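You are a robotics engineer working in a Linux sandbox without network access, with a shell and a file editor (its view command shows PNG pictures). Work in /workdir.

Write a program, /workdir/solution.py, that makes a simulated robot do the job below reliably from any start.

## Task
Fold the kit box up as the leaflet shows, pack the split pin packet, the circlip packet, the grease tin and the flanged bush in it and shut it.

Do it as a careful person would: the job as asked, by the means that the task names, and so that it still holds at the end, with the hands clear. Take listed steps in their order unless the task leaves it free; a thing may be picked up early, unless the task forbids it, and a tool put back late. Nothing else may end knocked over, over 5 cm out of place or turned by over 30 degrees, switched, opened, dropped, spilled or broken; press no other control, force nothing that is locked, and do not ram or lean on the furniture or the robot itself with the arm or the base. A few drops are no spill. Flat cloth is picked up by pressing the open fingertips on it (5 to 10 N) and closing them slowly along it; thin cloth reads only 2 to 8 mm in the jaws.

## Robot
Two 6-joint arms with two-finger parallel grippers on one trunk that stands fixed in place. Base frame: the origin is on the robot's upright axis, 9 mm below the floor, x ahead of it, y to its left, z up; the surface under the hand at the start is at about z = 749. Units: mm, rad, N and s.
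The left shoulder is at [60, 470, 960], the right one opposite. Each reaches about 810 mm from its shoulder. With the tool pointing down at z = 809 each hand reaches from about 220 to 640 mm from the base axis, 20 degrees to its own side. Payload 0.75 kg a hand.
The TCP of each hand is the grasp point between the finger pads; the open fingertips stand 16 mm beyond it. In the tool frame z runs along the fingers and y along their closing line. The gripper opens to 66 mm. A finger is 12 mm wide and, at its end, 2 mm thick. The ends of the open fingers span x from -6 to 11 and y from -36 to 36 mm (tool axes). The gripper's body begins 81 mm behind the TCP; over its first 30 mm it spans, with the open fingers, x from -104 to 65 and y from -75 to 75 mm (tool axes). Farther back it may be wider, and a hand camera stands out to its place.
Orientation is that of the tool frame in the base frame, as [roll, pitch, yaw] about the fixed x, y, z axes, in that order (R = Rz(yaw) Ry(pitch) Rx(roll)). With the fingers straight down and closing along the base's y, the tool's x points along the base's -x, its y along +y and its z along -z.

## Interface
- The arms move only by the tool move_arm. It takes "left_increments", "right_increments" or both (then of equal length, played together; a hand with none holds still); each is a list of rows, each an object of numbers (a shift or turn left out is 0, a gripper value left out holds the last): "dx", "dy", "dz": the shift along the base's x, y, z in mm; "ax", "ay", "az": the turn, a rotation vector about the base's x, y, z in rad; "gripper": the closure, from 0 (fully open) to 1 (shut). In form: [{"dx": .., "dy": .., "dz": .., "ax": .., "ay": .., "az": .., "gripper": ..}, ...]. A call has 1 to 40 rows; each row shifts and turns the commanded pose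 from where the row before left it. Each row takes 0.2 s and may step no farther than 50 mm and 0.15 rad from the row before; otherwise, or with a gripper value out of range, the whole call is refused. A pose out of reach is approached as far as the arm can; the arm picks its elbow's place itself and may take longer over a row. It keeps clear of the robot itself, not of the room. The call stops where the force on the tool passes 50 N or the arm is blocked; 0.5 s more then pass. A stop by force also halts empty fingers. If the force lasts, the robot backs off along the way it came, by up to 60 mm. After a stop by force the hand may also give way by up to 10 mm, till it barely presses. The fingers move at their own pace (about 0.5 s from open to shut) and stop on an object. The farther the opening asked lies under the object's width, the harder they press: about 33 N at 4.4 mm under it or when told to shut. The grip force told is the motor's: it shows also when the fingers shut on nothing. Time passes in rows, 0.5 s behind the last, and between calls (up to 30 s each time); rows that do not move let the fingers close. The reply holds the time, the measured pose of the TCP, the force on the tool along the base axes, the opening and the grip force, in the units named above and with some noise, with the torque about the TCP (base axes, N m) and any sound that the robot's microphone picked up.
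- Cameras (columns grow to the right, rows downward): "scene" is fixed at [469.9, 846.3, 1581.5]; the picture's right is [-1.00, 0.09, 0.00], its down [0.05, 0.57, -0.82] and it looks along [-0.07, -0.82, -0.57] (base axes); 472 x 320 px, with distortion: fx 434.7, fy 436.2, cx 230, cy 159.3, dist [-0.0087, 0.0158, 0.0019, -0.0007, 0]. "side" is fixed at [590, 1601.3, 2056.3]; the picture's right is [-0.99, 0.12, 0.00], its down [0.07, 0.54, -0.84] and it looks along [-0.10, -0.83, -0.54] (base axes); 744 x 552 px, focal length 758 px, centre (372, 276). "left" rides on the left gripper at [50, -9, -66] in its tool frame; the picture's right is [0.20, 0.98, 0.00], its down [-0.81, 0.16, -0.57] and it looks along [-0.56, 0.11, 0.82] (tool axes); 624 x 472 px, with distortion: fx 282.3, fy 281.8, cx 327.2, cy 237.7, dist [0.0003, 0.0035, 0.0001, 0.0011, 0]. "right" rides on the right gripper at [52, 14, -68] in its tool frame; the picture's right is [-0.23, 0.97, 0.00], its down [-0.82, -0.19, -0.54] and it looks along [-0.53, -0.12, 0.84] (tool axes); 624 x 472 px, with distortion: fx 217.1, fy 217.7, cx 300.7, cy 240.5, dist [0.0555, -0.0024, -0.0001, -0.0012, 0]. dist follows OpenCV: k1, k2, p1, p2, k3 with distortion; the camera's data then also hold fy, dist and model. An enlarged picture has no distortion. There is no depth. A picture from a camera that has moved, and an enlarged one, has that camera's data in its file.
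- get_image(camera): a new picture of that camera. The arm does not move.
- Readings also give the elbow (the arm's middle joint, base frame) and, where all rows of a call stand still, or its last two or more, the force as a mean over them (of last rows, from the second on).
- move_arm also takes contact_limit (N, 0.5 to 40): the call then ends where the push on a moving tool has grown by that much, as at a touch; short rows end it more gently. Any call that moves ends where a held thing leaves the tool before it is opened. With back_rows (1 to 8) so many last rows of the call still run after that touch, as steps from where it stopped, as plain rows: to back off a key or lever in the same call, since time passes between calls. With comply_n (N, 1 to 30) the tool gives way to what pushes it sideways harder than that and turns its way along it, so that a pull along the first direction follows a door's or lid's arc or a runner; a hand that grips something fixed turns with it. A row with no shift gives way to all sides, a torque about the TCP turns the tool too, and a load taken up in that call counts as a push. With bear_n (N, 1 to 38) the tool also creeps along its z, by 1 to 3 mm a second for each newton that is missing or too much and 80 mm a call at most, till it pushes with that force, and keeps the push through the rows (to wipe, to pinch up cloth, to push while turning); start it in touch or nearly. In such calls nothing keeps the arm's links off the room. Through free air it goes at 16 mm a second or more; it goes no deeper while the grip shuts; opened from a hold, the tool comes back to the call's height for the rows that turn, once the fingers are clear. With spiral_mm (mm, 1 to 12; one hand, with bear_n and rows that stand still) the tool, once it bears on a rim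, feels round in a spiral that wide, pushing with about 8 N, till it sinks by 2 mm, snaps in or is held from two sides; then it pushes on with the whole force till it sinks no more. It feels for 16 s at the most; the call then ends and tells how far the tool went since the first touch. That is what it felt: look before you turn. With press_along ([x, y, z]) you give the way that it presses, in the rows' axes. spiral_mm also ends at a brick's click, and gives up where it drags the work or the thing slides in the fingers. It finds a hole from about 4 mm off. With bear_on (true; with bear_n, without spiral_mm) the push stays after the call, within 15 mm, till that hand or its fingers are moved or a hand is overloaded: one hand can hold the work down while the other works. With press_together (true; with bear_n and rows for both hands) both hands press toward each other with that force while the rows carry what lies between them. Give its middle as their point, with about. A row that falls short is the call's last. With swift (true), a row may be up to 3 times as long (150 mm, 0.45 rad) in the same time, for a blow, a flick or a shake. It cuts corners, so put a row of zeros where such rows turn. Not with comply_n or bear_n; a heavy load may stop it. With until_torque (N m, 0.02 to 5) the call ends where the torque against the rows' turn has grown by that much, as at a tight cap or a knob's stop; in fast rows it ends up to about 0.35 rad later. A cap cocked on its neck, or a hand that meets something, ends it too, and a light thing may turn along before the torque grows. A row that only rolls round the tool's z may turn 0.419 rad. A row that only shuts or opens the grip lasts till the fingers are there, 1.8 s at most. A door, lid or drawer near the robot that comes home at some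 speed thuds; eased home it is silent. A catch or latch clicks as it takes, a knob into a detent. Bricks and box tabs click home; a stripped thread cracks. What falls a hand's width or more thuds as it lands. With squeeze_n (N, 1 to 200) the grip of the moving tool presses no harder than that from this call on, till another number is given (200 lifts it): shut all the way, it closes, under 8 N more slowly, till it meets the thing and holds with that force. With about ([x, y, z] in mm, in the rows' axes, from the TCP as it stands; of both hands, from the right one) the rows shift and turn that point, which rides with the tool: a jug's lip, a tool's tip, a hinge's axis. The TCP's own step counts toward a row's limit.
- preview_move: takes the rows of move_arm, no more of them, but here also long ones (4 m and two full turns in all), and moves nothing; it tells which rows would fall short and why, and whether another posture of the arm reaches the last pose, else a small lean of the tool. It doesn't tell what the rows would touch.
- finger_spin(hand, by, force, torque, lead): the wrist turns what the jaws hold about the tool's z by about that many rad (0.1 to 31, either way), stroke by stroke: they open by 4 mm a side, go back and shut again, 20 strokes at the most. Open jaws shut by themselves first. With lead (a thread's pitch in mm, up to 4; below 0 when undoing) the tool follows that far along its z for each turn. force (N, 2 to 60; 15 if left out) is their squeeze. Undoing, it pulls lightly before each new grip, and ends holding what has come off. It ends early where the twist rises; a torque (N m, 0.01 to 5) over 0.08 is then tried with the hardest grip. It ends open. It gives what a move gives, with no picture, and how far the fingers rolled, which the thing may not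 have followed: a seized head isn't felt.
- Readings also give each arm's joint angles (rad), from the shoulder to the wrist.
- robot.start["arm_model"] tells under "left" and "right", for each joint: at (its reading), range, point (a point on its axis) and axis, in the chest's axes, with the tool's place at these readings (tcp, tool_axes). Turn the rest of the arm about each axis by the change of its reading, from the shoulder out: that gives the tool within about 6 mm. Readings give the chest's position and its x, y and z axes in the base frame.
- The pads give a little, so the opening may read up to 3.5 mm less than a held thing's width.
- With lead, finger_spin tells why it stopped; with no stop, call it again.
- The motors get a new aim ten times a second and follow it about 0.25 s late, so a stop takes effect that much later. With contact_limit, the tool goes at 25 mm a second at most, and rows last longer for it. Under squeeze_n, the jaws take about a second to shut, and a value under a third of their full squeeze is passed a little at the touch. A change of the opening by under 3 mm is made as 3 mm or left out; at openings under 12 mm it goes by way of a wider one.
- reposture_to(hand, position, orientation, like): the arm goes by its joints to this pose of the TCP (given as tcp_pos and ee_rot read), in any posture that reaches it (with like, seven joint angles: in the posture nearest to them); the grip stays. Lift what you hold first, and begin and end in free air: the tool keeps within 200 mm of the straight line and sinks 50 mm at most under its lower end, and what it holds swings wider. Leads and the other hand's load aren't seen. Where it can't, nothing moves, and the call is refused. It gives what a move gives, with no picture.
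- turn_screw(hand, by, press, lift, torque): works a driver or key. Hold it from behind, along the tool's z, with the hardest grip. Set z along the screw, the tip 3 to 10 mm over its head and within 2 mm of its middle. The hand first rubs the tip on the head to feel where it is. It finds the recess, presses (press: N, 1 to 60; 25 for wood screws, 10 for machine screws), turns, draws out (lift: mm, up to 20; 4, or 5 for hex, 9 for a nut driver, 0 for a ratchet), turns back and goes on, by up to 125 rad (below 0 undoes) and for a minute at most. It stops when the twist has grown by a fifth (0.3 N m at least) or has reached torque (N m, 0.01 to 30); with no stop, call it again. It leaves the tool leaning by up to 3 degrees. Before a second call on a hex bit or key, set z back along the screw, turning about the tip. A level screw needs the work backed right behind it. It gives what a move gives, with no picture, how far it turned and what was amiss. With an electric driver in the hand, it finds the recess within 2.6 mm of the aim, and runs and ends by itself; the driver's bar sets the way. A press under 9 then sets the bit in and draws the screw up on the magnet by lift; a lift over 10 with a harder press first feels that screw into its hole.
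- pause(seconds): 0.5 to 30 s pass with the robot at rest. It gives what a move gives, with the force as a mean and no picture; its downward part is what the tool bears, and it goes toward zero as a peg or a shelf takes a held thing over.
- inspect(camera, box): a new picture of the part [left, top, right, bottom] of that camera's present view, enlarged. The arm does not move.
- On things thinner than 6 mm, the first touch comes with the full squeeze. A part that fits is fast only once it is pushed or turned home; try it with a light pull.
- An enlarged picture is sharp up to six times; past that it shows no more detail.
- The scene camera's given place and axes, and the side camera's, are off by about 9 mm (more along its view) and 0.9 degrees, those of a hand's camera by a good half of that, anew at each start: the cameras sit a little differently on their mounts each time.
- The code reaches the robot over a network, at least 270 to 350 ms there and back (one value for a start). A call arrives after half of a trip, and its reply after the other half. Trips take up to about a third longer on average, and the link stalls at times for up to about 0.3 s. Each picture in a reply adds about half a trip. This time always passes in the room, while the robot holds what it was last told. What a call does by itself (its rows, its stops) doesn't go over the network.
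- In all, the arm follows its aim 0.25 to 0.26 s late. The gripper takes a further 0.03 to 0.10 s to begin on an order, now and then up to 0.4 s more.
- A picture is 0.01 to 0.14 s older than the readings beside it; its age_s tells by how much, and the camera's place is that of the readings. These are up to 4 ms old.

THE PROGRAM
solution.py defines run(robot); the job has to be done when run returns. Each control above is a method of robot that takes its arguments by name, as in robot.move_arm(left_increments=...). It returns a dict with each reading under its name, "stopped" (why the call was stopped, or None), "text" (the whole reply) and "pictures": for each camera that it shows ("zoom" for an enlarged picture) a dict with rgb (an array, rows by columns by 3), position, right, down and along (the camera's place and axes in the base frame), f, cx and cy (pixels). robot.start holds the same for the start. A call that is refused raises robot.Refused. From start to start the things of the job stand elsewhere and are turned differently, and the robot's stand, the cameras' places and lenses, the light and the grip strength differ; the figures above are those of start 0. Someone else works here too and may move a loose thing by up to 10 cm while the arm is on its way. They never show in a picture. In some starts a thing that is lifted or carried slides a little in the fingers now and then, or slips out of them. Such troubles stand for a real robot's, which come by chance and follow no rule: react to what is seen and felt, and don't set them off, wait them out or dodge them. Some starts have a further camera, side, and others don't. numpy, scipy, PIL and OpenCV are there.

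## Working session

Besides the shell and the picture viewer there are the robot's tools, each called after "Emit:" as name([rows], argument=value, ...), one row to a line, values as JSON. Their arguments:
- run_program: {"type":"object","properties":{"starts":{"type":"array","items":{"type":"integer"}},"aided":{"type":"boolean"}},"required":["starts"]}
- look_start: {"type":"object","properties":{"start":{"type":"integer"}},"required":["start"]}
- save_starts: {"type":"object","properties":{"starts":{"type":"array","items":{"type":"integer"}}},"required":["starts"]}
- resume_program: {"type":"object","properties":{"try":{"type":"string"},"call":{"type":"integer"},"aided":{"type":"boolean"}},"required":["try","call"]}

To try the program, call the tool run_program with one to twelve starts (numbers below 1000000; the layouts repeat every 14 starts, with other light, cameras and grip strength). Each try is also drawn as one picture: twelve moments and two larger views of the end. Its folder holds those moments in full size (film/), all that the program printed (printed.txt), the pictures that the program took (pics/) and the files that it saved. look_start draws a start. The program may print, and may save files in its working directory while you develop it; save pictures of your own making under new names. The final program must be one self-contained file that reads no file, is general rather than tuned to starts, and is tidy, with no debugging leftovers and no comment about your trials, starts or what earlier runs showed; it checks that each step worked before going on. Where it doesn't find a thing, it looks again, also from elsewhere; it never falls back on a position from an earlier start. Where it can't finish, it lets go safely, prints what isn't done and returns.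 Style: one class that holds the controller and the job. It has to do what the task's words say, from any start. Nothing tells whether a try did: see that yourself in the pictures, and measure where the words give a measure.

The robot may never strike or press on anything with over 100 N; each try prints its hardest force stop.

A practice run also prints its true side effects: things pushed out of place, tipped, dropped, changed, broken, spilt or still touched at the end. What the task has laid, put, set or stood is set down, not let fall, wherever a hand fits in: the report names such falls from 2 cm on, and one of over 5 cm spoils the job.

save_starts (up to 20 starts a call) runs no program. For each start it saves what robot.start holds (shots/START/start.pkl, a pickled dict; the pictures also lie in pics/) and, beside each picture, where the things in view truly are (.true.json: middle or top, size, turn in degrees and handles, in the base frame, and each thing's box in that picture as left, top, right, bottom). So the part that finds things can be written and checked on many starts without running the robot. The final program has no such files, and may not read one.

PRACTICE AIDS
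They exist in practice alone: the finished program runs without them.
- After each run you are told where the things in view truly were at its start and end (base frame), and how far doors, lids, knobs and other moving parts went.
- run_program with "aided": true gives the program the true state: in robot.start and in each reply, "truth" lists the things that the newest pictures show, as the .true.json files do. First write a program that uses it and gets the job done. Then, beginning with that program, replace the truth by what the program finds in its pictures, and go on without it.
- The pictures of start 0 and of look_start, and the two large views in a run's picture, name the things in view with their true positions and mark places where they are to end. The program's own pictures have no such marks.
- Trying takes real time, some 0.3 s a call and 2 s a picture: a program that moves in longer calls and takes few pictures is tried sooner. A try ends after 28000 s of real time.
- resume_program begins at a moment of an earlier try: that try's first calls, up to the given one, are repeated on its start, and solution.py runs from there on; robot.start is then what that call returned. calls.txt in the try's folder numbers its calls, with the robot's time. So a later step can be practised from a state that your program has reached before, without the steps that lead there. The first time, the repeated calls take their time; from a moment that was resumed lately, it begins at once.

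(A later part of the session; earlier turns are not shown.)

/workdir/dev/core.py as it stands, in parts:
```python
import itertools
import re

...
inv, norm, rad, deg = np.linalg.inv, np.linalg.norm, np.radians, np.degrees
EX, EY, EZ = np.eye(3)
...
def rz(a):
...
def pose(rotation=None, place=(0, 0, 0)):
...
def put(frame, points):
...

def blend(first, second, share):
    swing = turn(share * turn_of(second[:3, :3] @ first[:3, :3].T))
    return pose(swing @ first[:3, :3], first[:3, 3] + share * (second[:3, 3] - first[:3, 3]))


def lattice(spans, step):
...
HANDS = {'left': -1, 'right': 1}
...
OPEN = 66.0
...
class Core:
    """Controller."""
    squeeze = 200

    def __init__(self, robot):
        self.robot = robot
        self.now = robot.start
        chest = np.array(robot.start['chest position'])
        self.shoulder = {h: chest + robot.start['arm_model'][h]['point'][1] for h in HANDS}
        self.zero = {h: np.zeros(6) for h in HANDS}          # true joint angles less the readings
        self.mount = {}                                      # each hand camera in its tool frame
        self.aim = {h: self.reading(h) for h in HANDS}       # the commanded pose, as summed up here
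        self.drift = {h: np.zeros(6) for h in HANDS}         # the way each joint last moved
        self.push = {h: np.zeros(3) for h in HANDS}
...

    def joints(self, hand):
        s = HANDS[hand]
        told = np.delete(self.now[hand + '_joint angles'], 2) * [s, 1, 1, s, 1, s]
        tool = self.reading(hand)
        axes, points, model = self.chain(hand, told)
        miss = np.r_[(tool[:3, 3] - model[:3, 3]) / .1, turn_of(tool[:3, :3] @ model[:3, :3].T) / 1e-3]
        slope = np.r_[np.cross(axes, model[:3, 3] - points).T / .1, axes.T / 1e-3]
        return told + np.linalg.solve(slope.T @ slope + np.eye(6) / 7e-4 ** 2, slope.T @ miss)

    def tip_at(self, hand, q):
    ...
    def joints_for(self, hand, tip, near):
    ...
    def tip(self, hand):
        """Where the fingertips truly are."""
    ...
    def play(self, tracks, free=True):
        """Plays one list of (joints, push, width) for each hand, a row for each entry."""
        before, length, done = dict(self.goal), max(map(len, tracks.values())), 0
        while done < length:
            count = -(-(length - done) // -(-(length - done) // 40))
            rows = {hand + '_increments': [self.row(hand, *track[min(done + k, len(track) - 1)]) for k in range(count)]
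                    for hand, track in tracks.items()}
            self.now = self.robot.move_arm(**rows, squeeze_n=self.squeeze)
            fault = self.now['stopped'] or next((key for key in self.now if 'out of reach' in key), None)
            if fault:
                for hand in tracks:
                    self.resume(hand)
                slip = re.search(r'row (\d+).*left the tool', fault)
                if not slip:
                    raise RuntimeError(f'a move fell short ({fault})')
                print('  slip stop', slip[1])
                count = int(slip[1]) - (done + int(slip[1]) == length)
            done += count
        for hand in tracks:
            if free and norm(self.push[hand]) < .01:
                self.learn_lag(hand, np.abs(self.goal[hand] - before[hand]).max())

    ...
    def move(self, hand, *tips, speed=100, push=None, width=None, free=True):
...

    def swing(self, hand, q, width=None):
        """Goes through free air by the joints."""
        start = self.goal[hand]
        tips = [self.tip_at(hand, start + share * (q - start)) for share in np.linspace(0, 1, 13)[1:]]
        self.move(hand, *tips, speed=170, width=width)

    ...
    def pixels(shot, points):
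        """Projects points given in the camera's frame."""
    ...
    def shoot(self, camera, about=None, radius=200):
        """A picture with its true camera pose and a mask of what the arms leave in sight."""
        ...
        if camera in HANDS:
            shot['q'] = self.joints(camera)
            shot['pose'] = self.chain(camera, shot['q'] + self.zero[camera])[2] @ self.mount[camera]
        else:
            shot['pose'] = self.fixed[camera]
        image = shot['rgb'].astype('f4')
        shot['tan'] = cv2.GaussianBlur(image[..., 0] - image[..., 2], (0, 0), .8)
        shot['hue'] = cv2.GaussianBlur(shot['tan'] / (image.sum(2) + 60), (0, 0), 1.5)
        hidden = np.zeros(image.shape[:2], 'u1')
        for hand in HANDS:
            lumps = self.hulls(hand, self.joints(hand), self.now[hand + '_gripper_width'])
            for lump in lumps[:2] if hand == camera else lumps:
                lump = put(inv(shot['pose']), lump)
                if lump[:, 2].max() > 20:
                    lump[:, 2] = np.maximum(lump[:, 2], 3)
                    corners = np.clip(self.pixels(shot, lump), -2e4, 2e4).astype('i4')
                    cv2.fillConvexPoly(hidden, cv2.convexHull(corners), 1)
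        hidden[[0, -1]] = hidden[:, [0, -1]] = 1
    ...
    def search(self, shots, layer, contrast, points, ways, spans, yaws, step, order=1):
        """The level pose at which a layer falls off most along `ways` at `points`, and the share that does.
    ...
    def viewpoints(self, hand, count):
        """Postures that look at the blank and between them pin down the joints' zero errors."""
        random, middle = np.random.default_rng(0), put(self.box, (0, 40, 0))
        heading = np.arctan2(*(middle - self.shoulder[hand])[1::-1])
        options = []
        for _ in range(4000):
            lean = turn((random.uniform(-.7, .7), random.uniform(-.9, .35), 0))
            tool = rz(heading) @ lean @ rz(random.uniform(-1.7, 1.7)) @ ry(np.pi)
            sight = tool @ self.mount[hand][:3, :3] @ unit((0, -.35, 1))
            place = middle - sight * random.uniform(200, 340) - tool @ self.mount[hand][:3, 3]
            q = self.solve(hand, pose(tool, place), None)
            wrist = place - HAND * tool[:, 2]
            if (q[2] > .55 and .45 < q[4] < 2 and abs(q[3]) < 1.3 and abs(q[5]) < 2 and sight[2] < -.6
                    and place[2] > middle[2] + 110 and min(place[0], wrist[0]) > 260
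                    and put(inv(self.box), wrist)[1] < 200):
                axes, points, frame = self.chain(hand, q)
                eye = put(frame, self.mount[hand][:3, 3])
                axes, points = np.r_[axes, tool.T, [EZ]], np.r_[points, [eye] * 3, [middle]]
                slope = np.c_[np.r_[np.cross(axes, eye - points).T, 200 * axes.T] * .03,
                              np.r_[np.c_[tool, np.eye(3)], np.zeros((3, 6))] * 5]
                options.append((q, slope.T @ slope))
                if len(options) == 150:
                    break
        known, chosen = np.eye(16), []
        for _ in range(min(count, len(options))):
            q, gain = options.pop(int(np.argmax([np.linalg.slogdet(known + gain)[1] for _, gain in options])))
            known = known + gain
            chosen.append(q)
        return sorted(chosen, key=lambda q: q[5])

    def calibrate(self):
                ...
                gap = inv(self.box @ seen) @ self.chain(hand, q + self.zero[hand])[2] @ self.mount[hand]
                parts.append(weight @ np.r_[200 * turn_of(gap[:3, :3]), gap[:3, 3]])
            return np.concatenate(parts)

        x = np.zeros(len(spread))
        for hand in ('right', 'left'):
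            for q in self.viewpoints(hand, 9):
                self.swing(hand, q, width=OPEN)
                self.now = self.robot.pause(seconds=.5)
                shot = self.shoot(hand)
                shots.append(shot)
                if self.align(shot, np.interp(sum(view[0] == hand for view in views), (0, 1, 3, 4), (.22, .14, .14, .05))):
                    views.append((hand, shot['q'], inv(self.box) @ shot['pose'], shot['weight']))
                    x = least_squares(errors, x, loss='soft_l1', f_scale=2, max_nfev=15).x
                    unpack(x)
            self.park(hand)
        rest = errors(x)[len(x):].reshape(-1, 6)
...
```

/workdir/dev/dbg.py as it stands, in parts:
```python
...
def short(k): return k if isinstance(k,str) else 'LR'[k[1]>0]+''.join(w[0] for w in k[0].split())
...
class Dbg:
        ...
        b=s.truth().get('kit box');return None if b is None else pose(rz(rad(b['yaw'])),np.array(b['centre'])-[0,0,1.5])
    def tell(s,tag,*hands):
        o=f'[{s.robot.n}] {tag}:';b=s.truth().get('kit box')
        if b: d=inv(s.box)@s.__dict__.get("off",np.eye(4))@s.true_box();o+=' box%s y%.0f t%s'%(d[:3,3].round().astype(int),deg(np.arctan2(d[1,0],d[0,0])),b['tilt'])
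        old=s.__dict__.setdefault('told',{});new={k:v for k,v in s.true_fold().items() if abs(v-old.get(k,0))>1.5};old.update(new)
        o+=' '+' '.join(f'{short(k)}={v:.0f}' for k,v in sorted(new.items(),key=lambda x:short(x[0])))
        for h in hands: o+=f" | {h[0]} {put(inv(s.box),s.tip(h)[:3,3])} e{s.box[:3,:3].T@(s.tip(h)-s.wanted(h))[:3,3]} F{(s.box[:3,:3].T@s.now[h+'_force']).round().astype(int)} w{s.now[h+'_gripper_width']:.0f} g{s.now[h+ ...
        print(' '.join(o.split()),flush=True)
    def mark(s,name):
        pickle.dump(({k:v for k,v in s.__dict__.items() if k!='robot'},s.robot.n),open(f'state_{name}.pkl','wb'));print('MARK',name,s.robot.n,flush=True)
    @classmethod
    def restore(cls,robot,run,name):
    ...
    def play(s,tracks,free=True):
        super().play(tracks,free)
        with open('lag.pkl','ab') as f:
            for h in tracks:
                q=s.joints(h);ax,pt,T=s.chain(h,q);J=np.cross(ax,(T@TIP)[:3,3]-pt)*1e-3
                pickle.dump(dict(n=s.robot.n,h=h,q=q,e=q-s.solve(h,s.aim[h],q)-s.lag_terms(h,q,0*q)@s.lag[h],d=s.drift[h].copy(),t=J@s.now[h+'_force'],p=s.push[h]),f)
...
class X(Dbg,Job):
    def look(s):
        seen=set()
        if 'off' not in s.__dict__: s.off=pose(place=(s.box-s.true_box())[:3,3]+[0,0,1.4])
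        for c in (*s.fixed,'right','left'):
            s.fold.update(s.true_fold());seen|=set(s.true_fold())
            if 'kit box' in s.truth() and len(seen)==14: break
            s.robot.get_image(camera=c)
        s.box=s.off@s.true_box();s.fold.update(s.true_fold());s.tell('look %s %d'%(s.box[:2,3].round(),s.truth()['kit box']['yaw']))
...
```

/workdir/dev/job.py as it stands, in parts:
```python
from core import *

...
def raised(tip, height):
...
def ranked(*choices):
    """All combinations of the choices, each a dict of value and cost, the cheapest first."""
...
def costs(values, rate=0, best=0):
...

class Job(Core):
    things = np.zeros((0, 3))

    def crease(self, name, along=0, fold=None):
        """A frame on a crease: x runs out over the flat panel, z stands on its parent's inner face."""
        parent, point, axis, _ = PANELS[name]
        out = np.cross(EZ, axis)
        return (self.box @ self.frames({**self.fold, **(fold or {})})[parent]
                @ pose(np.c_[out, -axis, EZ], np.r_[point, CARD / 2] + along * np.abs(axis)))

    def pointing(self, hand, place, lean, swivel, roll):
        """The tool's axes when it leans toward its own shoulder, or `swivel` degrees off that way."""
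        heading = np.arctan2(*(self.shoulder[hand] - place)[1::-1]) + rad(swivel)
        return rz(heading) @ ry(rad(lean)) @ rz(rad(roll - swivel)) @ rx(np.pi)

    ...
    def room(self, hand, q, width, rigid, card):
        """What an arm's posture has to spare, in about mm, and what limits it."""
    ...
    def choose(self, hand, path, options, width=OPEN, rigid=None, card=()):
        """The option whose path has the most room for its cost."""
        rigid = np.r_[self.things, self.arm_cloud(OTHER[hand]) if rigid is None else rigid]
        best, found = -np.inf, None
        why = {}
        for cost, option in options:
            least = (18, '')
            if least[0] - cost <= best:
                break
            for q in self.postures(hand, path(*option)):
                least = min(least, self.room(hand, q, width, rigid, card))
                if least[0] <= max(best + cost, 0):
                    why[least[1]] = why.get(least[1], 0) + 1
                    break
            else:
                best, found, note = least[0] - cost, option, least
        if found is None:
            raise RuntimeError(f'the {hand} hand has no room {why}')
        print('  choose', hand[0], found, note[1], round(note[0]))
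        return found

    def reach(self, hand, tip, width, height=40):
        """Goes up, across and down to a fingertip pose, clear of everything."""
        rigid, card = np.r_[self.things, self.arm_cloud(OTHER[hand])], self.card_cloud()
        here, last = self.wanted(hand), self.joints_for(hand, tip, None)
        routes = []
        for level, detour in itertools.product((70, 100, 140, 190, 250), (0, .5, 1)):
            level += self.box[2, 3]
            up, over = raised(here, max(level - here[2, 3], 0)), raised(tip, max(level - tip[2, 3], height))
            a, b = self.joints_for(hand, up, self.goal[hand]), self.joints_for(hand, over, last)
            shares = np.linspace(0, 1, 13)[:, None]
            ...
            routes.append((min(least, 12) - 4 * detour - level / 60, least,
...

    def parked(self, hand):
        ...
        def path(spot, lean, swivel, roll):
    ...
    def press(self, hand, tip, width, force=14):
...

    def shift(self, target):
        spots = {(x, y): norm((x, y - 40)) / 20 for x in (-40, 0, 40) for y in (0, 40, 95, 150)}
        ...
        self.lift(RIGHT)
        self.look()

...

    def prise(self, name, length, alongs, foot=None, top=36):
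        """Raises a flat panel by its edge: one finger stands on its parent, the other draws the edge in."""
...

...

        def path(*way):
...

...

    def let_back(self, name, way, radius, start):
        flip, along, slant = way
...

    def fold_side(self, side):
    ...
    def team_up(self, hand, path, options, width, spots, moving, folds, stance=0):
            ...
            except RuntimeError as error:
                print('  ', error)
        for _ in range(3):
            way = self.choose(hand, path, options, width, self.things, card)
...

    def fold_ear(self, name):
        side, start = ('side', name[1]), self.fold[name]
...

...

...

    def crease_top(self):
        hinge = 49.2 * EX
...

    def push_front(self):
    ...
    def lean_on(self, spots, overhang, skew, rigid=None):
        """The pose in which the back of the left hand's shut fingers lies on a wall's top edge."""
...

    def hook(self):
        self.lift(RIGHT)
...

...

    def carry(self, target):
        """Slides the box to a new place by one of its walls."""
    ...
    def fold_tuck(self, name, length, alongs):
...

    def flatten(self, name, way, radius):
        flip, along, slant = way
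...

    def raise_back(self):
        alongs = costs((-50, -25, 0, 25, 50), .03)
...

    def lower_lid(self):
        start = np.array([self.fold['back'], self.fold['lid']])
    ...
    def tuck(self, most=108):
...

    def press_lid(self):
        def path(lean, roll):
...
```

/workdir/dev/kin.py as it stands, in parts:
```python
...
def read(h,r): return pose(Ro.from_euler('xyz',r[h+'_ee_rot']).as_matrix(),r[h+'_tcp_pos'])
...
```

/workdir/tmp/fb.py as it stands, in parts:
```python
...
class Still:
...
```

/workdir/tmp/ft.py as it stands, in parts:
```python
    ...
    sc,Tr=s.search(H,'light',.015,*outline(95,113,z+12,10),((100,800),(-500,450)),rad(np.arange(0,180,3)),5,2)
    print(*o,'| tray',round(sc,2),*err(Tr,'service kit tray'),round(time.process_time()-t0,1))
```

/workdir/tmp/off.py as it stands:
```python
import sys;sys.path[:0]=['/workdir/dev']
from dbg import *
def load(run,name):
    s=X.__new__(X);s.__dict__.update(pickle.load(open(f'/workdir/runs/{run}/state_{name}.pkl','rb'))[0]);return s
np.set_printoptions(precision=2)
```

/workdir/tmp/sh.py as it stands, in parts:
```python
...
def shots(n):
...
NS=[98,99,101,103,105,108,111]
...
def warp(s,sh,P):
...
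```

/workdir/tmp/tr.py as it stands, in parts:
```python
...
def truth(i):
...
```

View /workdir/tmp/m.png

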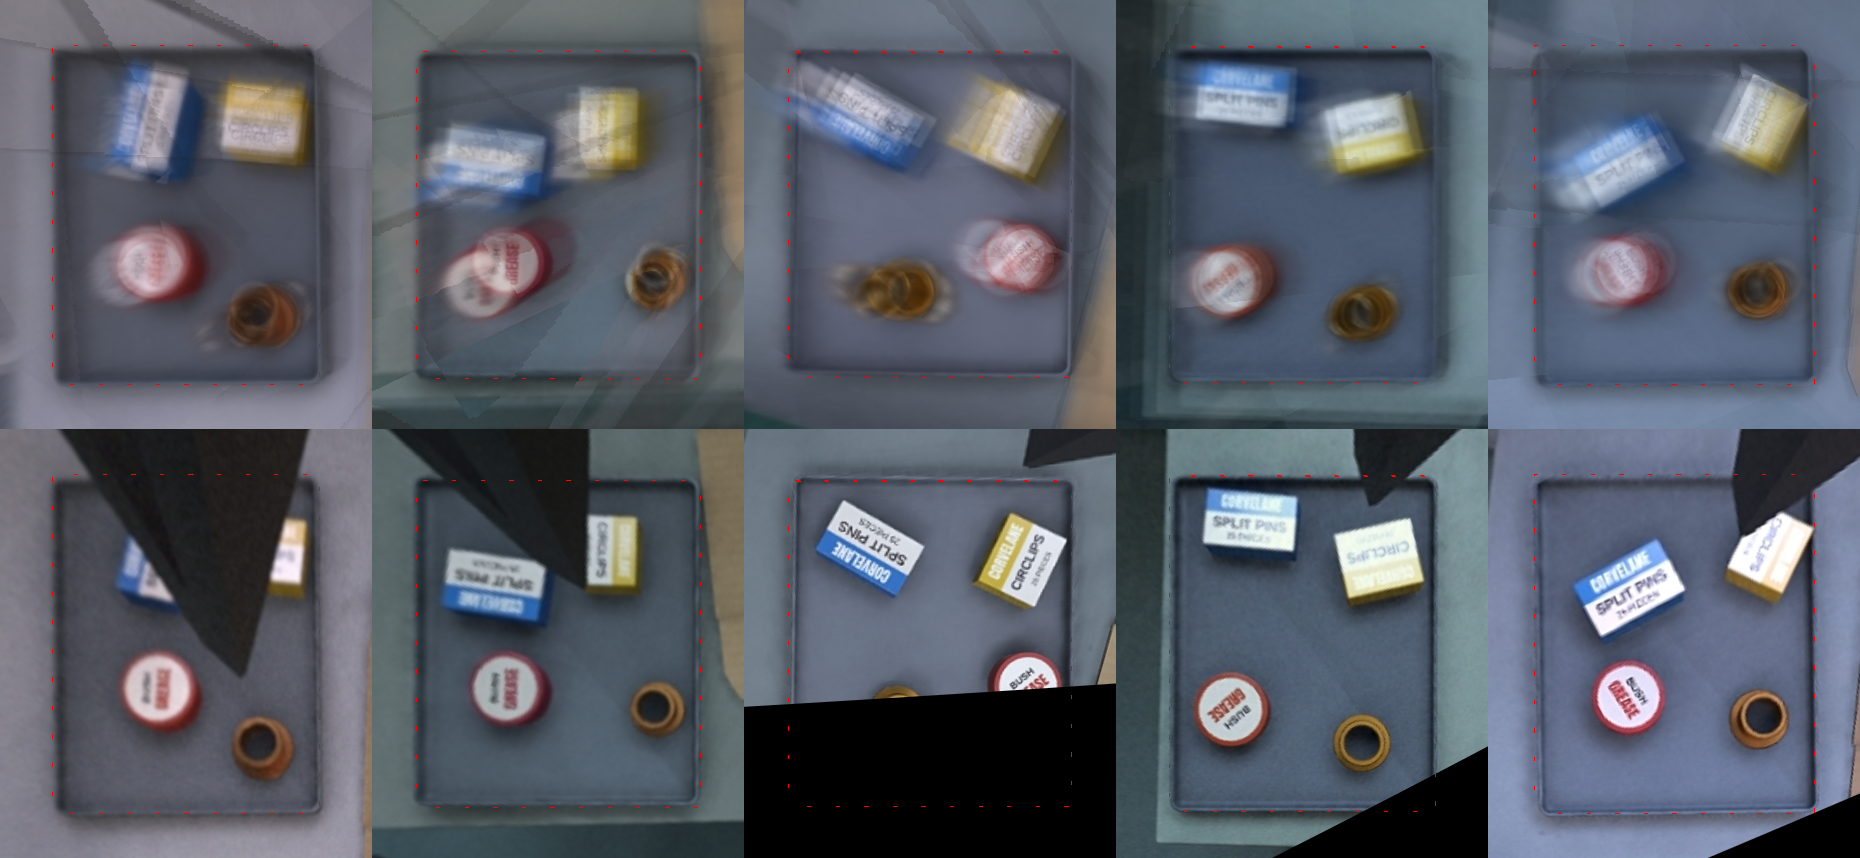

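```bash
cd /workdir && cat > dev/see.py <<'EOF'
from core import *

TRAY = np.array([93.0, 112.0, 13.0])                   # half its sides along the rim, and the rim's height
TRAY_FLOOR, PART_HEIGHT = 3.5, 17.5
LEAFLET = np.array([210.0, 155.0, 265.0])              # half its width, and its top edge from its foot


def border(half, step):
    """Points round a rectangle, and the way out at each."""
    rows = [(side * half[k] * way + along * np.cross(way, EZ), side * way)
            for k, way in enumerate((EX, EY)) for side in (1, -1)
            for along in np.linspace(6 - half[1 - k], half[1 - k] - 6, int(2 * half[1 - k] / step))]
    return np.array(rows).transpose(1, 0, 2)


class See(Core):
    def find_leaflet(self, shots):
        points, ways = [(x, 0, 4) for x in range(-200, 201, 20)], [-EY] * 21
        for share, side, back in itertools.product((0, .25, .5, .75), (1, -1), (6, 18)):
            points.append(LEAFLET * [side, share, share] + [0, back, 4])
            ways.append(side * EX)
        level = self.box[2, 3] * EZ
        share, place = self.search(shots, 'light', .04, np.array(points) + level, np.array(ways),
                                   ((0, 1300), (-1100, 700)), rad(np.arange(-210, -20, 2.5)), 10)
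        return place @ pose(place=level) if share > .4 else None

    def find_tray(self, shots, about, reach):
        points, ways = border(TRAY, 10)
        points, ways, level = np.r_[points + 4 * ways, points - 4 * ways], np.r_[-ways, ways], self.box[2, 3] * EZ
        points += level + 11 * EZ
        _, place = self.search(shots, 'light', .015, points, ways, np.add.outer(about[:2], (-reach, reach)),
                               rad(np.arange(0, 180, 3)), 4)
        share, place = self.search(shots, 'light', .015, points, ways, np.add.outer(place[:2, 3], (-170, 170)),
                                   heading(place) + rad(np.arange(-3, 3.1)), 2.5)
        self.share = share
        return place @ pose(place=level) if share > .2 else None

    def find_parts(self, shot, tray, beside=False):
        """The footprints of the parts on the tray, or beside it: frame, sides, and whether round."""
        grid = lattice([(-240, 240)] * 2 + [(0, 0)], 1).reshape(481, 481, 3)
        outside = (np.abs(grid) - TRAY)[..., :2].max(2)
        zone = (outside > 6) & (outside < 125) if beside else outside < 2
        solid, hidden = True, False
        for height in TRAY_FLOOR * (not beside) + np.array([1, PART_HEIGHT]):
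            local = put(inv(shot['pose']) @ tray, grid + height * EZ)
            spots = self.pixels(shot, local).astype('f4')
            sight = cv2.remap(shot['free'], spots, None, cv2.INTER_NEAREST) > .99
            if (sight & zone).sum() < 5000:
                return []
            view = np.log(cv2.GaussianBlur(cv2.remap(shot['rgb'], spots, None, cv2.INTER_LINEAR), (0, 0), .8) + 15.)
            view -= np.median(view[sight & zone], 0)
            odd = (np.ptp(view, axis=2) / .25) ** 2 + (np.maximum(view.mean(2), 0) / .3) ** 2 > 1
            solid, hidden = solid & odd, hidden | ~sight
        solid = cv2.morphologyEx((solid & zone & ~hidden).astype('u1'), cv2.MORPH_CLOSE, np.ones((4, 4)))
        cv2.fillPoly(solid, cv2.findContours(solid, cv2.RETR_EXTERNAL, cv2.CHAIN_APPROX_NONE)[0], 1)
        solid = cv2.morphologyEx(solid, cv2.MORPH_OPEN, cv2.getStructuringElement(cv2.MORPH_ELLIPSE, (9, 9)))
        hidden, parts = cv2.dilate(hidden.astype('u1'), np.ones((5, 5))), []
        self.solid = solid
        for ring in cv2.findContours(solid, cv2.RETR_EXTERNAL, cv2.CHAIN_APPROX_NONE)[0]:
            ring = ring[:, 0, ::-1]
            middle, sides, angle = cv2.minAreaRect(ring.astype('f4') - 240)
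            if 28 < min(sides) < 58 and max(sides) < 82:
                parts.append(dict(frame=tray @ pose(rz(rad(angle + 90 * (sides[0] > sides[1]))), (*middle, TRAY_FLOOR * (not beside))),
                                  sides=sorted(sides), whole=not hidden[tuple(ring.T)].any(),
                                  round=cv2.contourArea(cv2.convexHull(ring)) < .87 * sides[0] * sides[1]))
        return parts
EOF
python3 - <<'EOF'
s=open('/workdir/dev/core.py').read()
s=s.replace('''def blend(first''','''def heading(frame):
    return np.arctan2(frame[1, 0], frame[0, 0])


def blend(first''')
s=s.replace('''        hidden = np.zeros(image.shape[:2], 'u1')
''','''        shot['light'] = np.log(cv2.GaussianBlur(image.sum(2), (0, 0), .7) + 30)
        hidden = np.zeros(image.shape[:2], 'u1')
''')
s=s.replace("heading = np.arctan2(*(middle - self.shoulder[hand])[1::-1])","bearing = np.arctan2(*(middle - self.shoulder[hand])[1::-1])").replace("tool = rz(heading) @ lean","tool = rz(bearing) @ lean")
open('/workdir/dev/core.py','w').write(s)
s=open('/workdir/dev/job.py').read()
s=s.replace("heading = np.arctan2(*(self.shoulder","bearing = np.arctan2(*(self.shoulder").replace("return rz(heading) @","return rz(bearing) @").replace("from core import *","from see import *").replace("class Job(Core)","class Job(See)")
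open('/workdir/dev/job.py','w').write(s)
EOF
cat > tmp/fi.py <<'EOF'
import sys;sys.path[:0]=['tmp']
from sh import *
from fb import Still
from tr import truth
for n in NS:
    s,S,T=shots(n);b=T['kit box'];z=s.box[2,3]
    off=s.box@inv(pose(rz(rad(b['yaw'])),(*b['centre'][:2],0)))
    H=[x for x in S if x['name'] in HANDS]
    def err(P,name):
        if name not in T or P is None: return '-',
        t=T[name];d=inv(off@pose(rz(rad(t['yaw'])),(*t['centre'][:2],0)))@P;return d[:2,3].round(),round((deg(np.arctan2(d[1,0],d[0,0]))+90)%180-90)
    print(n,*err(s.find_tray(H,s.box[:3,3],600),'service kit tray'),round(s.share,2),*err(s.find_tray(S[:1],s.box[:3,3],600),'service kit tray'),round(s.share,2))
ims=[]
for i in list(range(28))+[1001,2002,3003,4004]:
    s=See(Still(i));T=truth(i);b=T['kit box'];s.box=pose(rz(rad(b['yaw'])),np.array(b['centre'])-[0,0,1.5])
    sh=s.shoot('left');tray=s.find_tray([sh],s.box[:3,3],600)
    if tray is None: print(i,'no tray',s.share);continue
    parts=s.find_parts(sh,tray)
    g=lattice([(-240,240)]*2+[(12,12)],1).reshape(481,481,3);im=warp(s,sh,put(tray,g)).copy()
    cv2.drawContours(im,cv2.findContours(s.solid,0,1)[0],-1,(255,0,255),1)
    for p in parts:
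        c=put(inv(tray)@p['frame'],np.array([(1,1,0),(1,-1,0),(-1,-1,0),(-1,1,0)])*[*p['sides'],0]/2)[:,1::-1]+240
        if p['whole']: cv2.polylines(im,[c.round().astype('i4')],1,(0,255,0) if p['round'] else (255,255,0))
    im=im[135:345,115:365].copy();cv2.putText(im,'%d %.2f'%(i,s.share),(3,12),0,.4,(255,255,0));ims.append(im)
grid(ims,7)
EOF
python3 tmp/fi.py
```

```text
98 [ 3. -1.] 1 0.69 [  3. -10.] 1 0.42
99 [-1. -3.] 0 0.48 [-3. -3.] 0 0.66
101 [-2.  1.] 0 0.5 [1. 0.] -1 0.49
103 [ 5. -3.] 0 0.56 [-0. -4.] -1 0.69
105 - 0.66 - 0.75
108 [6. 0.] -1 0.49 [3. 2.] -1 0.4
111 [-1. -4.] 2 0.52 [1. 1.] 1 0.67
```

View /workdir/tmp/m.png

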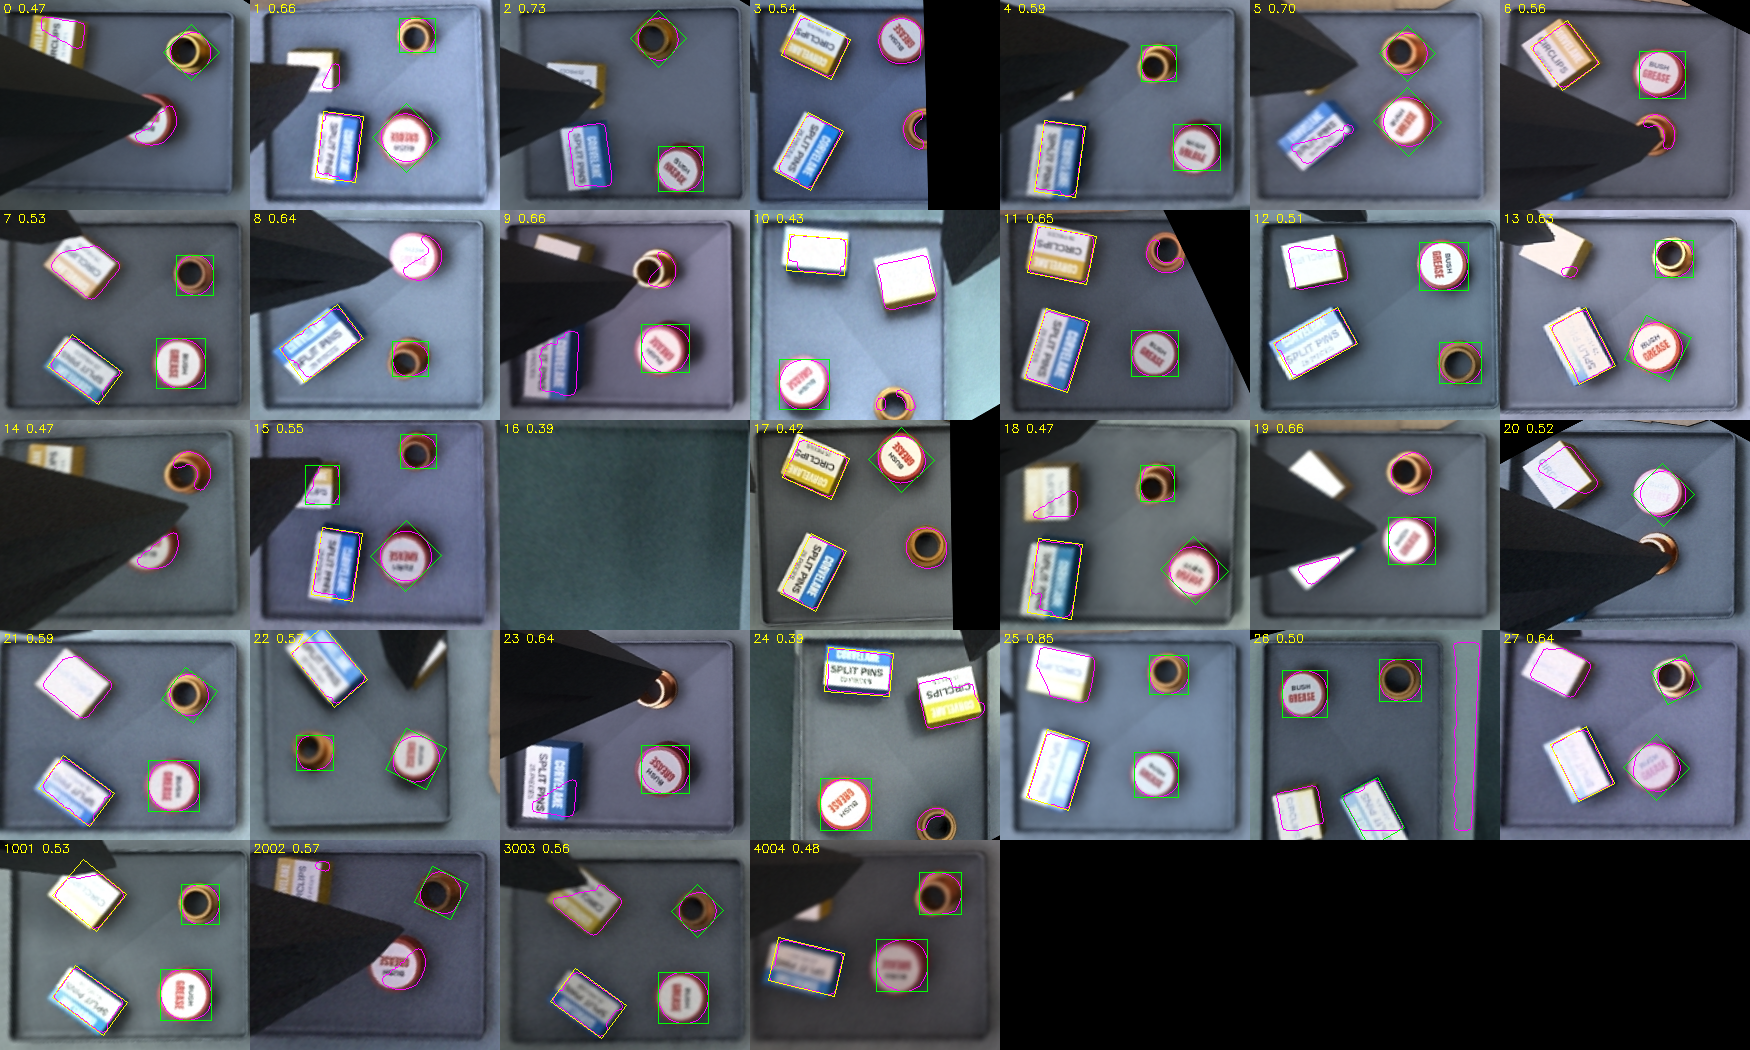

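```bash
cd /workdir && for r in 035 058 064 065 071 072; do echo "== $r"; grep -E "look|choose" runs/${r}_start2/printed.txt | cut -c1-150 | head -14; done
```

```text
== 035
  choose r (1, 32) limits 1
  choose l ((-80, -160), 15, 0, 0)  18
[156] look [ 393. -181.] -133: box[0 0 0] y-0 t0 Lbe=80 Ls=82
  choose r (1, 40)  18
[167] look [ 393. -181.] -132: box[0 0 0] y0 t0 Rbe=79 Rs=81
  choose r (-1, 32) thing 3
[177] look [ 392. -181.] -133: box[0 0 0] y-0 t0 Rfe=80 Rs=81
  choose r (-1, 40) limits 10
  choose r (-1, 32) limits 10
  choose l ((-40, -160), 45, 30, 45) thing 0
[202] look [ 392. -181.] -133: box[0 0 0] y-0 t0 Lfe=79
== 058
  choose l (1, -80, 45, -30)  18
  choose r ((0, -88), 25, 90, 0) thing 12
[239] look [ 393. -181.] -134: box[0 0 0] y-0 t0 inner=12 top=27
  choose l (1, -80, 35, 0) limits 10
  choose r ((20, 40), 15, 60, 180)  18
[260] look [ 401. -181.] -136: box[0 0 0] y-0 t0
  choose r (-1, 75, 0, -8) thing 8
== 064
[260] look [ 401. -181.] -136: box[0 0 0] y-0 t0
  choose r (-1, 60, 20, 8) wrist 4
[269] look [ 405. -174.] -130: box[0 0 0] y0 t0 Lfe=90
  choose l ((-55, -63.5, 54), 45, -20, 90)  18
[282] look [ 405. -174.] -130: box[0 0 0] y0 t0 inner=99
  choose r (('side', 1), 0, 1, 0)  18
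[295] look [ 331. -134.] -136: box[0 0 0] y-0 t0
  choose l ((-100, 10, 50.7), 45, -20, 90) wrist 18
  choose r (1, 14, 0)  18
== 065
  choose r (1, 14, 0)  18
[313] look [ 333. -135.] -135: box[0 0 0] y-0 t0
  choose r (1, 14, 0, 10) limits 12
[327] look [ 334. -134.] -135: box[0 0 0] y-0 t0 Rw=96
  choose r (1, 28, 0) wrist 9
[339] look [ 333. -134.] -136: box[0 0 0] y-0 t0
  choose r (1, 14, 0, 0) wrist 7
[354] look [ 333. -133.] -136: box[0 0 0] y-0 t0 Lw=99
  choose r (-1, 0, 0)  18
[368] look [ 333. -133.] -136: box[0 0 0] y-0 t0
  choose r (-1, 0, 0, 10)  18
[382] look [ 333. -133.] -136: box[0 0 0] y-0 t0
  choose l ((-55, -63, 52.2), 55, 20, 90) wrist 18
ERROR RuntimeError("the right hand has no room {'bench': 63}") [('run', 14), ('shut', 469), ('choose', 111)]
== 071
  choose r (-1, 0, 0)  18
[374] look [ 332. -131.] -137: box[0 0 0] y0 t0 flap=25
  choose r (-1, 0, 0, 10)  18
[393] look [ 332. -130.] -137: box[0 0 0] y0 t0 Lbe=84 back=35 flap=46 lid=5
  choose l ((-65, -63, 53), 40, 30, -90)  18
  choose r (75, 30, 10, 0)  18
[414] look [ 329. -130.] -139: box[0 0 0] y-0 t0 flap=38
ERROR RuntimeError("the left hand has no room {'limits': 97, 'thing': 7, 'wrist': 1}") [('run', 13), ('tuck', 492), ('choose', 111)]
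== 072
  choose l (-40, 45, 30)  18
[424] look [ 328. -130.] -139: box[0 0 0] y-0 t0
  choose r (1, 0)  18
[434] look [ 328. -130.] -139: box[0 0 0] y-0 t0
[448] look [ 327. -129.] -139: box[0 0 0] y-0 t0
  choose r (0, -45)  18
[459] look [ 328. -132.] -138: box[0 0 0] y-0 t0
```

```bash
cd /workdir && cp dev/job.py tmp/job_v1.py && cp dev/core.py tmp/core_v1.py && python3 - <<'EOF'
s=open('dev/core.py').read()
s=s.replace('''    squeeze = 200

    def __init__''','''    squeeze = 200
    dry = clicked = False

    def __init__''')
s=s.replace('''    def joints(self, hand):
        s = HANDS[hand]
''','''    def joints(self, hand):
        if self.dry:
            return self.goal[hand]
        s = HANDS[hand]
''')
s=s.replace('''        before, length, done = dict(self.goal), max(map(len, tracks.values())), 0
''','''        if self.dry:
            for hand, track in tracks.items():
                self.goal[hand], self.push[hand], self.width[hand] = track[-1]
            return
        before, length, done = dict(self.goal), max(map(len, tracks.values())), 0
''')
s=s.replace('''            fault = self.now['stopped'] or''','''            self.clicked |= 'click' in self.now['text']
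            fault = self.now['stopped'] or''')
s=s.replace('''    def swing(self, hand, q, width=None):''','''    def wait(self, seconds):
        if not self.dry:
            self.now = self.robot.pause(seconds=seconds)

    def swing(self, hand, q, width=None):''')
s=s.replace("self.now = self.robot.pause(seconds=.5)","self.wait(.5)")
s=s.replace("import itertools\n","import copy\nimport itertools\n")
open('dev/core.py','w').write(s)

s=open('dev/job.py').read()
import re
s=re.sub(r"self\.robot\.pause\(seconds=(\d+)\)",r"self.wait(\1)",s)
s=s.replace('''        print('  choose', hand[0], found, note[1], round(note[0]))
''','''        self.note('choose', hand[0], found, note[1], round(note[0]))
        self.spare = min(self.spare, note[0])
''')
s=s.replace('''    things = np.zeros((0, 3))
''','''    things = np.zeros((0, 3))
    spare = 18
''')
a=s.index("        routes = []\n");b=s.index("        self.move(hand, *tips, speed=170")
s=s[:a]+'''        best, tips, rigid = -np.inf, None, np.r_[rigid, card]
        for cost, (level, detour) in ranked(costs((70, 100, 140, 190, 250), .017), costs((0, .5, 1), 4)):
            if 12 - cost <= best:
                break
            level += self.box[2, 3]
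            up, over = raised(here, max(level - here[2, 3], 0)), raised(tip, max(level - tip[2, 3], height))
            a, b = self.joints_for(hand, up, self.goal[hand]), self.joints_for(hand, over, last)
            shares = np.linspace(0, 1, 13)[:, None]
            across = a + shares * (b - a) + 4 * detour * shares * (1 - shares) * (self.parked(hand) - (a + b) / 2)
            least = min(12, *(self.room(hand, q, OPEN, rigid, ())[0] for q in across))
            if least > -5 and least - cost > best:
                best, tips = least - cost, [up] + [self.tip_at(hand, q) for q in across[1:]]
        if tips is None:
            raise RuntimeError(f'the {hand} hand has no free way')
'''+s[b:]
s=s.replace("                print('  ', error)\n        for _","                self.note(error)\n        for _").replace("                print('  ', error)\n","                self.note(error)\n")
# expectations
def after(marker,new):
    global s
    a=s.index(marker);b=s.index('self.look()',a);s=s[:b]+new+s[b+len('self.look()'):]
after("def shift","self.look(place=target)")
after("def prise","self.look({'top': 8, 'inner': 9} if name == 'top' else {name: 22})")
after("def let_back","self.look({name: 80})")
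after("def fold_ear","self.look({name: 80})")
after("def crease_top","self.look({'top': 27, 'inner': 12})")
after("def hook","self.look({'front': 88, 'top': 70, 'inner': 22})")
after("def hook","self.look({'front': 90, 'top': 72, 'inner': 107, ('front ear', 1): 90, ('front ear', -1): 90})")
after("def hook","self.look({'front': 90, 'top': 82, 'inner': 98})")
after("def carry","self.look(place=target)")
after("def flatten","self.look({name: 97})")
after("def raise_back","self.look({'back': 38, 'lid': 5, 'flap': 46})")
after("def lower_lid","self.look({'back': 89, 'lid': 50, 'flap': 38, ('back ear', 1): 90, ('back ear', -1): 90})")
a=s.index("def press_lid");s=s[:a]+s[a:].replace("self.look()","self.look({'back': 89, 'lid': 91, 'flap': 86})")
open('dev/job.py','w').write(s)

s=open('dev/dbg.py').read()
s=s.replace('''    def tell(s,tag,*hands):
''','''    def note(s,*a):
        if not s.dry or s.__dict__.get('loud'): print('  ',*a)
    def tell(s,tag,*hands):
        if s.dry: return
''')
s=s.replace('''    def mark(s,name):
''','''    def mark(s,name):
        if s.dry: return
''').replace('''r=130):
''','''r=130):
        if s.dry: return
''').replace('''        super().play(tracks,free)
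''','''        super().play(tracks,free)
        if s.dry: return
''').replace('''    def look(s):
        seen=set()
''','''    def look(s,expect=(),place=None):
        s.fold.update(expect)
        if place is not None: s.box=place
        if s.dry: return
        seen=set()
''')
open('dev/dbg.py','w').write(s)
EOF
cat > tmp/map.py <<'EOF'
import os;os.environ['OMP_NUM_THREADS']=os.environ['OPENBLAS_NUM_THREADS']='1'
import sys,time,copy;sys.path[:0]=['/workdir/tmp']
from off import *
from multiprocessing import Pool
base=load('074_start103','cal');base.dry=True
def fresh(x,y,yaw,fold):
    s=copy.copy(base)
    for k in('goal','push','width','fold'): setattr(s,k,dict(getattr(base,k)))
    s.zero={h:np.zeros(6) for h in HANDS}
    s.box=pose(rz(rad(yaw)),(x,y,738));s.fold.update(fold);return s
F1={('side',1):80,('side',-1):80};EARS=[(e,k) for e in('back ear','front ear') for k in(1,-1)]
F2={**F1,**{e:80 for e in EARS}};F3={**F2,'front':90,'top':85,'inner':95,('front ear',1):90,('front ear',-1):90}
F4={**F3,('wing',1):97,('wing',-1):97};F5={**F4,'back':38,'lid':5,'flap':46}
def hold(s): s.press(L,s.lean_on({(-100,y,50.7):abs(y-10)/10 for y in (-10,10,30)},15,63),0,18)
STEPS=dict(
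 Rs=({},lambda s:s.fold_side(1)),Ls=({('side',1):80},lambda s:s.fold_side(-1)),
 **{short(e):(F1,lambda s,e=e:s.fold_ear(e)) for e in EARS},
 ptop=(F2,lambda s:s.prise('top',54.1,costs((-85,-25,0,25,85),.02),-6,48)),
 ctop=({**F2,'top':8,'inner':9},lambda s:s.crease_top()),
 push=({**F2,'top':27,'inner':12},lambda s:s.push_front()),
 hook=({**F2,'top':27,'inner':12},lambda s:(s.push_front(),s.hook())),
 hold=(F3,hold),
 Rw=(F3,lambda s:s.fold_tuck(('wing',1),40.8,costs((0,14,28),.1,14))),Lw=(F3,lambda s:s.fold_tuck(('wing',-1),40.8,costs((0,14,28),.1,14))),
 back=(F4,lambda s:(hold(s),s.raise_back())),
 lower=(F5,lambda s:s.lower_lid()),tuck=(F5,lambda s:(s.lower_lid(),s.tuck(),s.press_lid())))
def one(a):
    name,x,y,yaw=a;s=fresh(x,y,yaw,STEPS[name][0])
    try: STEPS[name][1](s);return str(min(9,int(s.spare/2)))
    except RuntimeError as e:
        e=str(e);return 'T' if 'hands' in e else {'room':'lr','way':'wW','reach':'cC'}[[k for k in('room','way','reach') if k in e][0]]['right' in e]
XS=range(440,259,-30);YS=range(-60,-301,-40);YAWS=(-105,-120,-135,-150,-165)
if __name__=='__main__':
    with Pool(2) as p:
        for name in sys.argv[1:] or STEPS:
            t=time.time();r=np.array(p.map(one,[(name,x,y,w) for x in XS for w in YAWS for y in YS],4)).reshape(len(XS),len(YAWS),-1)
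            print(name,YAWS,'y -60..-300',round(time.time()-t),'s')
            for x,row in zip(XS,r): print(' ',x,'  '.join(''.join(c) for c in row),flush=True)
EOF
timeout 560 python3 tmp/map.py Rs Ls Rbe Lbe Rfe Lfe ptop ctop
```

```text
Rs (-105, -120, -135, -150, -165) y -60..-300 41 s
  440 0476889  rr34679  rr02579  rr12578  2354578
  410 1557899  r035899  rr25798  0225798  4577898
  380 2668998  r157999  r146989  2557888  7777777
  350 3579989  0369899  0369899  5788888  rrrrrrr
  320 3589999  1588989  4688888  rrrrrrr  rrrrrrr
  290 3698899  3689999  1111111  rrrrrrr  rrrrrrr
  260 4788999  4555554  rrrrrrr  rrrrrrr  rrrrrrr
Ls (-105, -120, -135, -150, -165) y -60..-300 46 s
  440 rr15799  rrrC467  rrrr357  rrrrC47  rrCCC56
  410 rC36899  rrC3799  rrrC578  rrC3579  rCC4778
  380 rC56789  rr26889  rrC5898  rC25599  1C56889
  350 rC58998  rC57899  rC47999  CC57999  3678889
  320 C379999  rC68798  r378999  C479898  5789989
  290 C589999  C478998  C587899  5587689  8879986
  260 C688889  C698999  3678899  6777788  3333777
Rbe (-105, -120, -135, -150, -165) y -60..-300 78 s
  440 9998762  9999863  9999863  9999753  9997662
  410 9987762  9999965  9989965  9987763  9986544
  380 9996522  8999985  9988886  9876555  9875433
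  350 778630r  9886645  9887776  9765444  2222222
  320 22332rr  554433r  9765566  2222222  rrrrrrr
  290 23222rr  33220rr  5554442  rrrrrrr  rrrrrrr
  260 00000rr  10000rr  rrrrrrr  rrrrrrr  rrrrrrr
Lbe (-105, -120, -135, -150, -165) y -60..-300 63 s
  440 rrrrrr2  rrrrrr2  rrrrrr2  rrrrr23  rrr1462
  410 rrrrr42  rrrrr35  rrrr145  rrr1463  rr36864
  380 rrrr222  rrrr475  rrr2586  rr26865  0479965
  350 rrr210r  rrr4545  rr26996  r369886  5899975
  320 rr0rrrr  rr3333r  r269896  2699996  8999876
  290 rrrrrrr  r0000rr  0567652  6999897  9999987
  260 rrrrrrr  rrrrrrr  0222112  8999973  9998895
Rfe (-105, -120, -135, -150, -165) y -60..-300 44 s
  440 8888762  8887653  7777763  6666652  9997620
  410 8877662  2222222  2222222  2222222  2222222
  380 2222220  2222222  rrrrrrr  rrrrrrr  2222222
  350 rrrrrrr  rrrrrrr  rrrrrrr  rrrrrrr  rrrrrrr
  320 rrrrrrr  rrrrrrr  rrrrrrr  rrrrrrr  rrrrrrr
  290 rrrrrrr  rrrrrrr  rrrrrrr  rrrrrrr  rrrrrrr
  260 rrrrrrr  rrrrrrr  rrrrrrr  rrrrrrr  rrrrrrr
Lfe (-105, -120, -135, -150, -165) y -60..-300 150 s
  440 rrrrrrr  rrr000r  rrrr240  rrrrr23  rrrrrr2
  410 rrrrrrr  rrrrrrr  rrrr112  rrrr262  rrrrr44
  380 rrrrrrr  rrrrrrr  rrr0rrr  rrr0454  rrrr365
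  350 rrrrrrr  rrrrrrr  rrrrrrr  rrr1rrr  rrr3775
  320 rrrrrrr  rrrrrrr  rrrrrrr  rrrrrrr  rr10013
  290 rrrrrrr  rrrrrrr  rrrrrrr  rrrrrrr  rr00rrr
  260 rrrrrrr  rrrrrrr  rrrrrrr  rrrrrrr  rrrrrrr
ptop (-105, -120, -135, -150, -165) y -60..-300 10 s
  440 5666666  2456666  2556666  r256666  rr25666
  410 2255555  4566666  4566666  1456666  r245666
  380 rrrrrrr  0000000  5566666  2566666  r256666
  350 rrrrrrr  rrrrrrr  0000000  2566666  C456666
  320 rrrrrrr  rrrrrrr  rrrrrrr  0111111  1566666
  290 rrrrrrr  rrrrrrr  rrrrrrr  rrrrrrr  1455555
  260 rrrrrrr  rrrrrrr  rrrrrrr  rrrrrrr  rrrrrrr
ctop (-105, -120, -135, -150, -165) y -60..-300 32 s
  440 322100T  5665432  4577741  6665540  367752l
  410 lllllll  6766542  4567772  7766542  5667630
  380 lllllll  6776643  5556765  7776653  5566651
  350 lllllll  lllllll  6555674  7777664  5556642
  320 lllllll  lllllll  6655565  7777765  6555662
  290 lllllll  lllllll  lllllll  6677753  6544565
  260 lllllll  lllllll  lllllll  10TTT01  2334420
```

```bash
cd /workdir && timeout 575 python3 tmp/map.py push hook hold Rw Lw back lower tuck
```

```text
push (-105, -120, -135, -150, -165) y -60..-300 68 s
  440 24210ll  35530ll  66532ll  7642lll  6420lll
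  410 lllllll  44342ll  56531ll  77530ll  6631lll
  380 lllllll  434431l  654330l  66542ll  76530ll
  350 lllllll  lllllll  534432l  656420l  77541ll
  320 lllllll  lllllll  444441l  466541l  776430l
  290 lllllll  lllllll  lllllll  666642l  767431l
  260 lllllll  lllllll  lllllll  331320l  111122l
hook (-105, -120, -135, -150, -165) y -60..-300 79 s
  440 24c10ll  35530ll  66422ll  7642lll  6420lll
  410 lllllll  44342ll  54321ll  76520ll  6631lll
  380 lllllll  434430l  42r030l  5221rll  6222rll
  350 lllllll  lllllll  1r0000l  1131rrl  11rr0ll
  320 lllllll  lllllll  20rrrrl  0442rrl  0000rrl
  290 lllllll  lllllll  lllllll  rrrrrrl  00000rl
  260 lllllll  lllllll  lllllll  rrrrrrl  rrrrrrl
hold (-105, -120, -135, -150, -165) y -60..-300 5 s
  440 98753ll  99741ll  8531lll  11lllll  lllllll
  410 998741l  99853ll  8763lll  62lllll  lllllll
  380 999753l  998741l  99751ll  851llll  0llllll
  350 9998740  998852l  99963ll  8732lll  51lllll
  320 9999751  9998640  999751l  98730ll  73lllll
  290 9999853  9999751  999853l  99851ll  9510lll
  260 9999863  9999762  9998740  998630l  8751lll
Rw (-105, -120, -135, -150, -165) y -60..-300 34 s
  440 rrrr134  rrr0233  rrr1344  rr02466  1346677
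  410 rrr2336  rr02466  rr24545  r024566  5678999
  380 rr23367  r024656  r236757  1356788  7898888
  350 r135667  r244578  1335678  4689999  9898898
  320 r246679  1456888  1468998  7898888  3333333
  290 1476889  3667899  4689999  9899999  rrrrrrr
  260 3658899  4579989  6898888  9889999  rrrrrrr
Lw (-105, -120, -135, -150, -165) y -60..-300 29 s
  440 rrrrrr2  rrrrrr2  rrrrr01  rrrC212  0133566
  410 rrrrr35  rrrrr13  rrrC234  rr12356  3578778
  380 rrrr346  rrr0256  rr03457  C155676  6578888
  350 rrr1478  rr12467  rC25679  3566888  8679999
  320 rr04788  r024789  C336878  6899899  8678999
  290 rC35799  C357899  3579999  7899989  8668999
  260 r247999  2466889  5679999  7899989  9768999
back (-105, -120, -135, -150, -165) y -60..-300 20 s
  440 rrrrrll  rCCCCll  CCCClll  C1lllll  lllllll
  410 rrrrCCl  CCCCCll  876Clll  C2lllll  lllllll
  380 rCCCCCl  CCCCCCl  897CCll  C51llll  Cllllll
  350 CCCCCCC  CCCCCCl  9996Cll  C732lll  CClllll
  320 CCCCCCC  CCCCCCC  9997CCl  98730ll  CClllll
  290 CCCCCCC  99CCCCC  99985Cl  99851ll  CC10lll
  260 CCCCCCC  99CCCCC  99987CC  998630l  CC51lll
lower (-105, -120, -135, -150, -165) y -60..-300 13 s
  440 rrrrW0l  799751l  999630l  99852ll  99631ll
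  410 r3676cl  899863l  999751l  999740l  99852ll
  380 689773l  999964c  999963l  999852l  999730l
  350 114565l  8878852  9998741  999963l  999851l
  320 lllllll  2223652  9977852  9998741  999963l
  290 lllllll  lllllll  8886663  9997852  9998740
  260 lllllll  lllllll  ll0llll  7777753  5555651
tuck (-105, -120, -135, -150, -165) y -60..-300 50 s
  440 rrrrWcl  rrrW41l  rW7430l  r6652ll  57531ll
  410 r1rW6cl  rr2563l  W58651l  368740l  88752ll
  380 rW5473l  rW6864c  588543l  798752l  888730l
  350 W14565l  2667852  888854c  999863l  989851l
  320 lllllll  2223652  987765c  998874c  999863l
  290 lllllll  lllllll  8886663  9997752  9998740
  260 lllllll  lllllll  ll0llll  4455553  5555551
```

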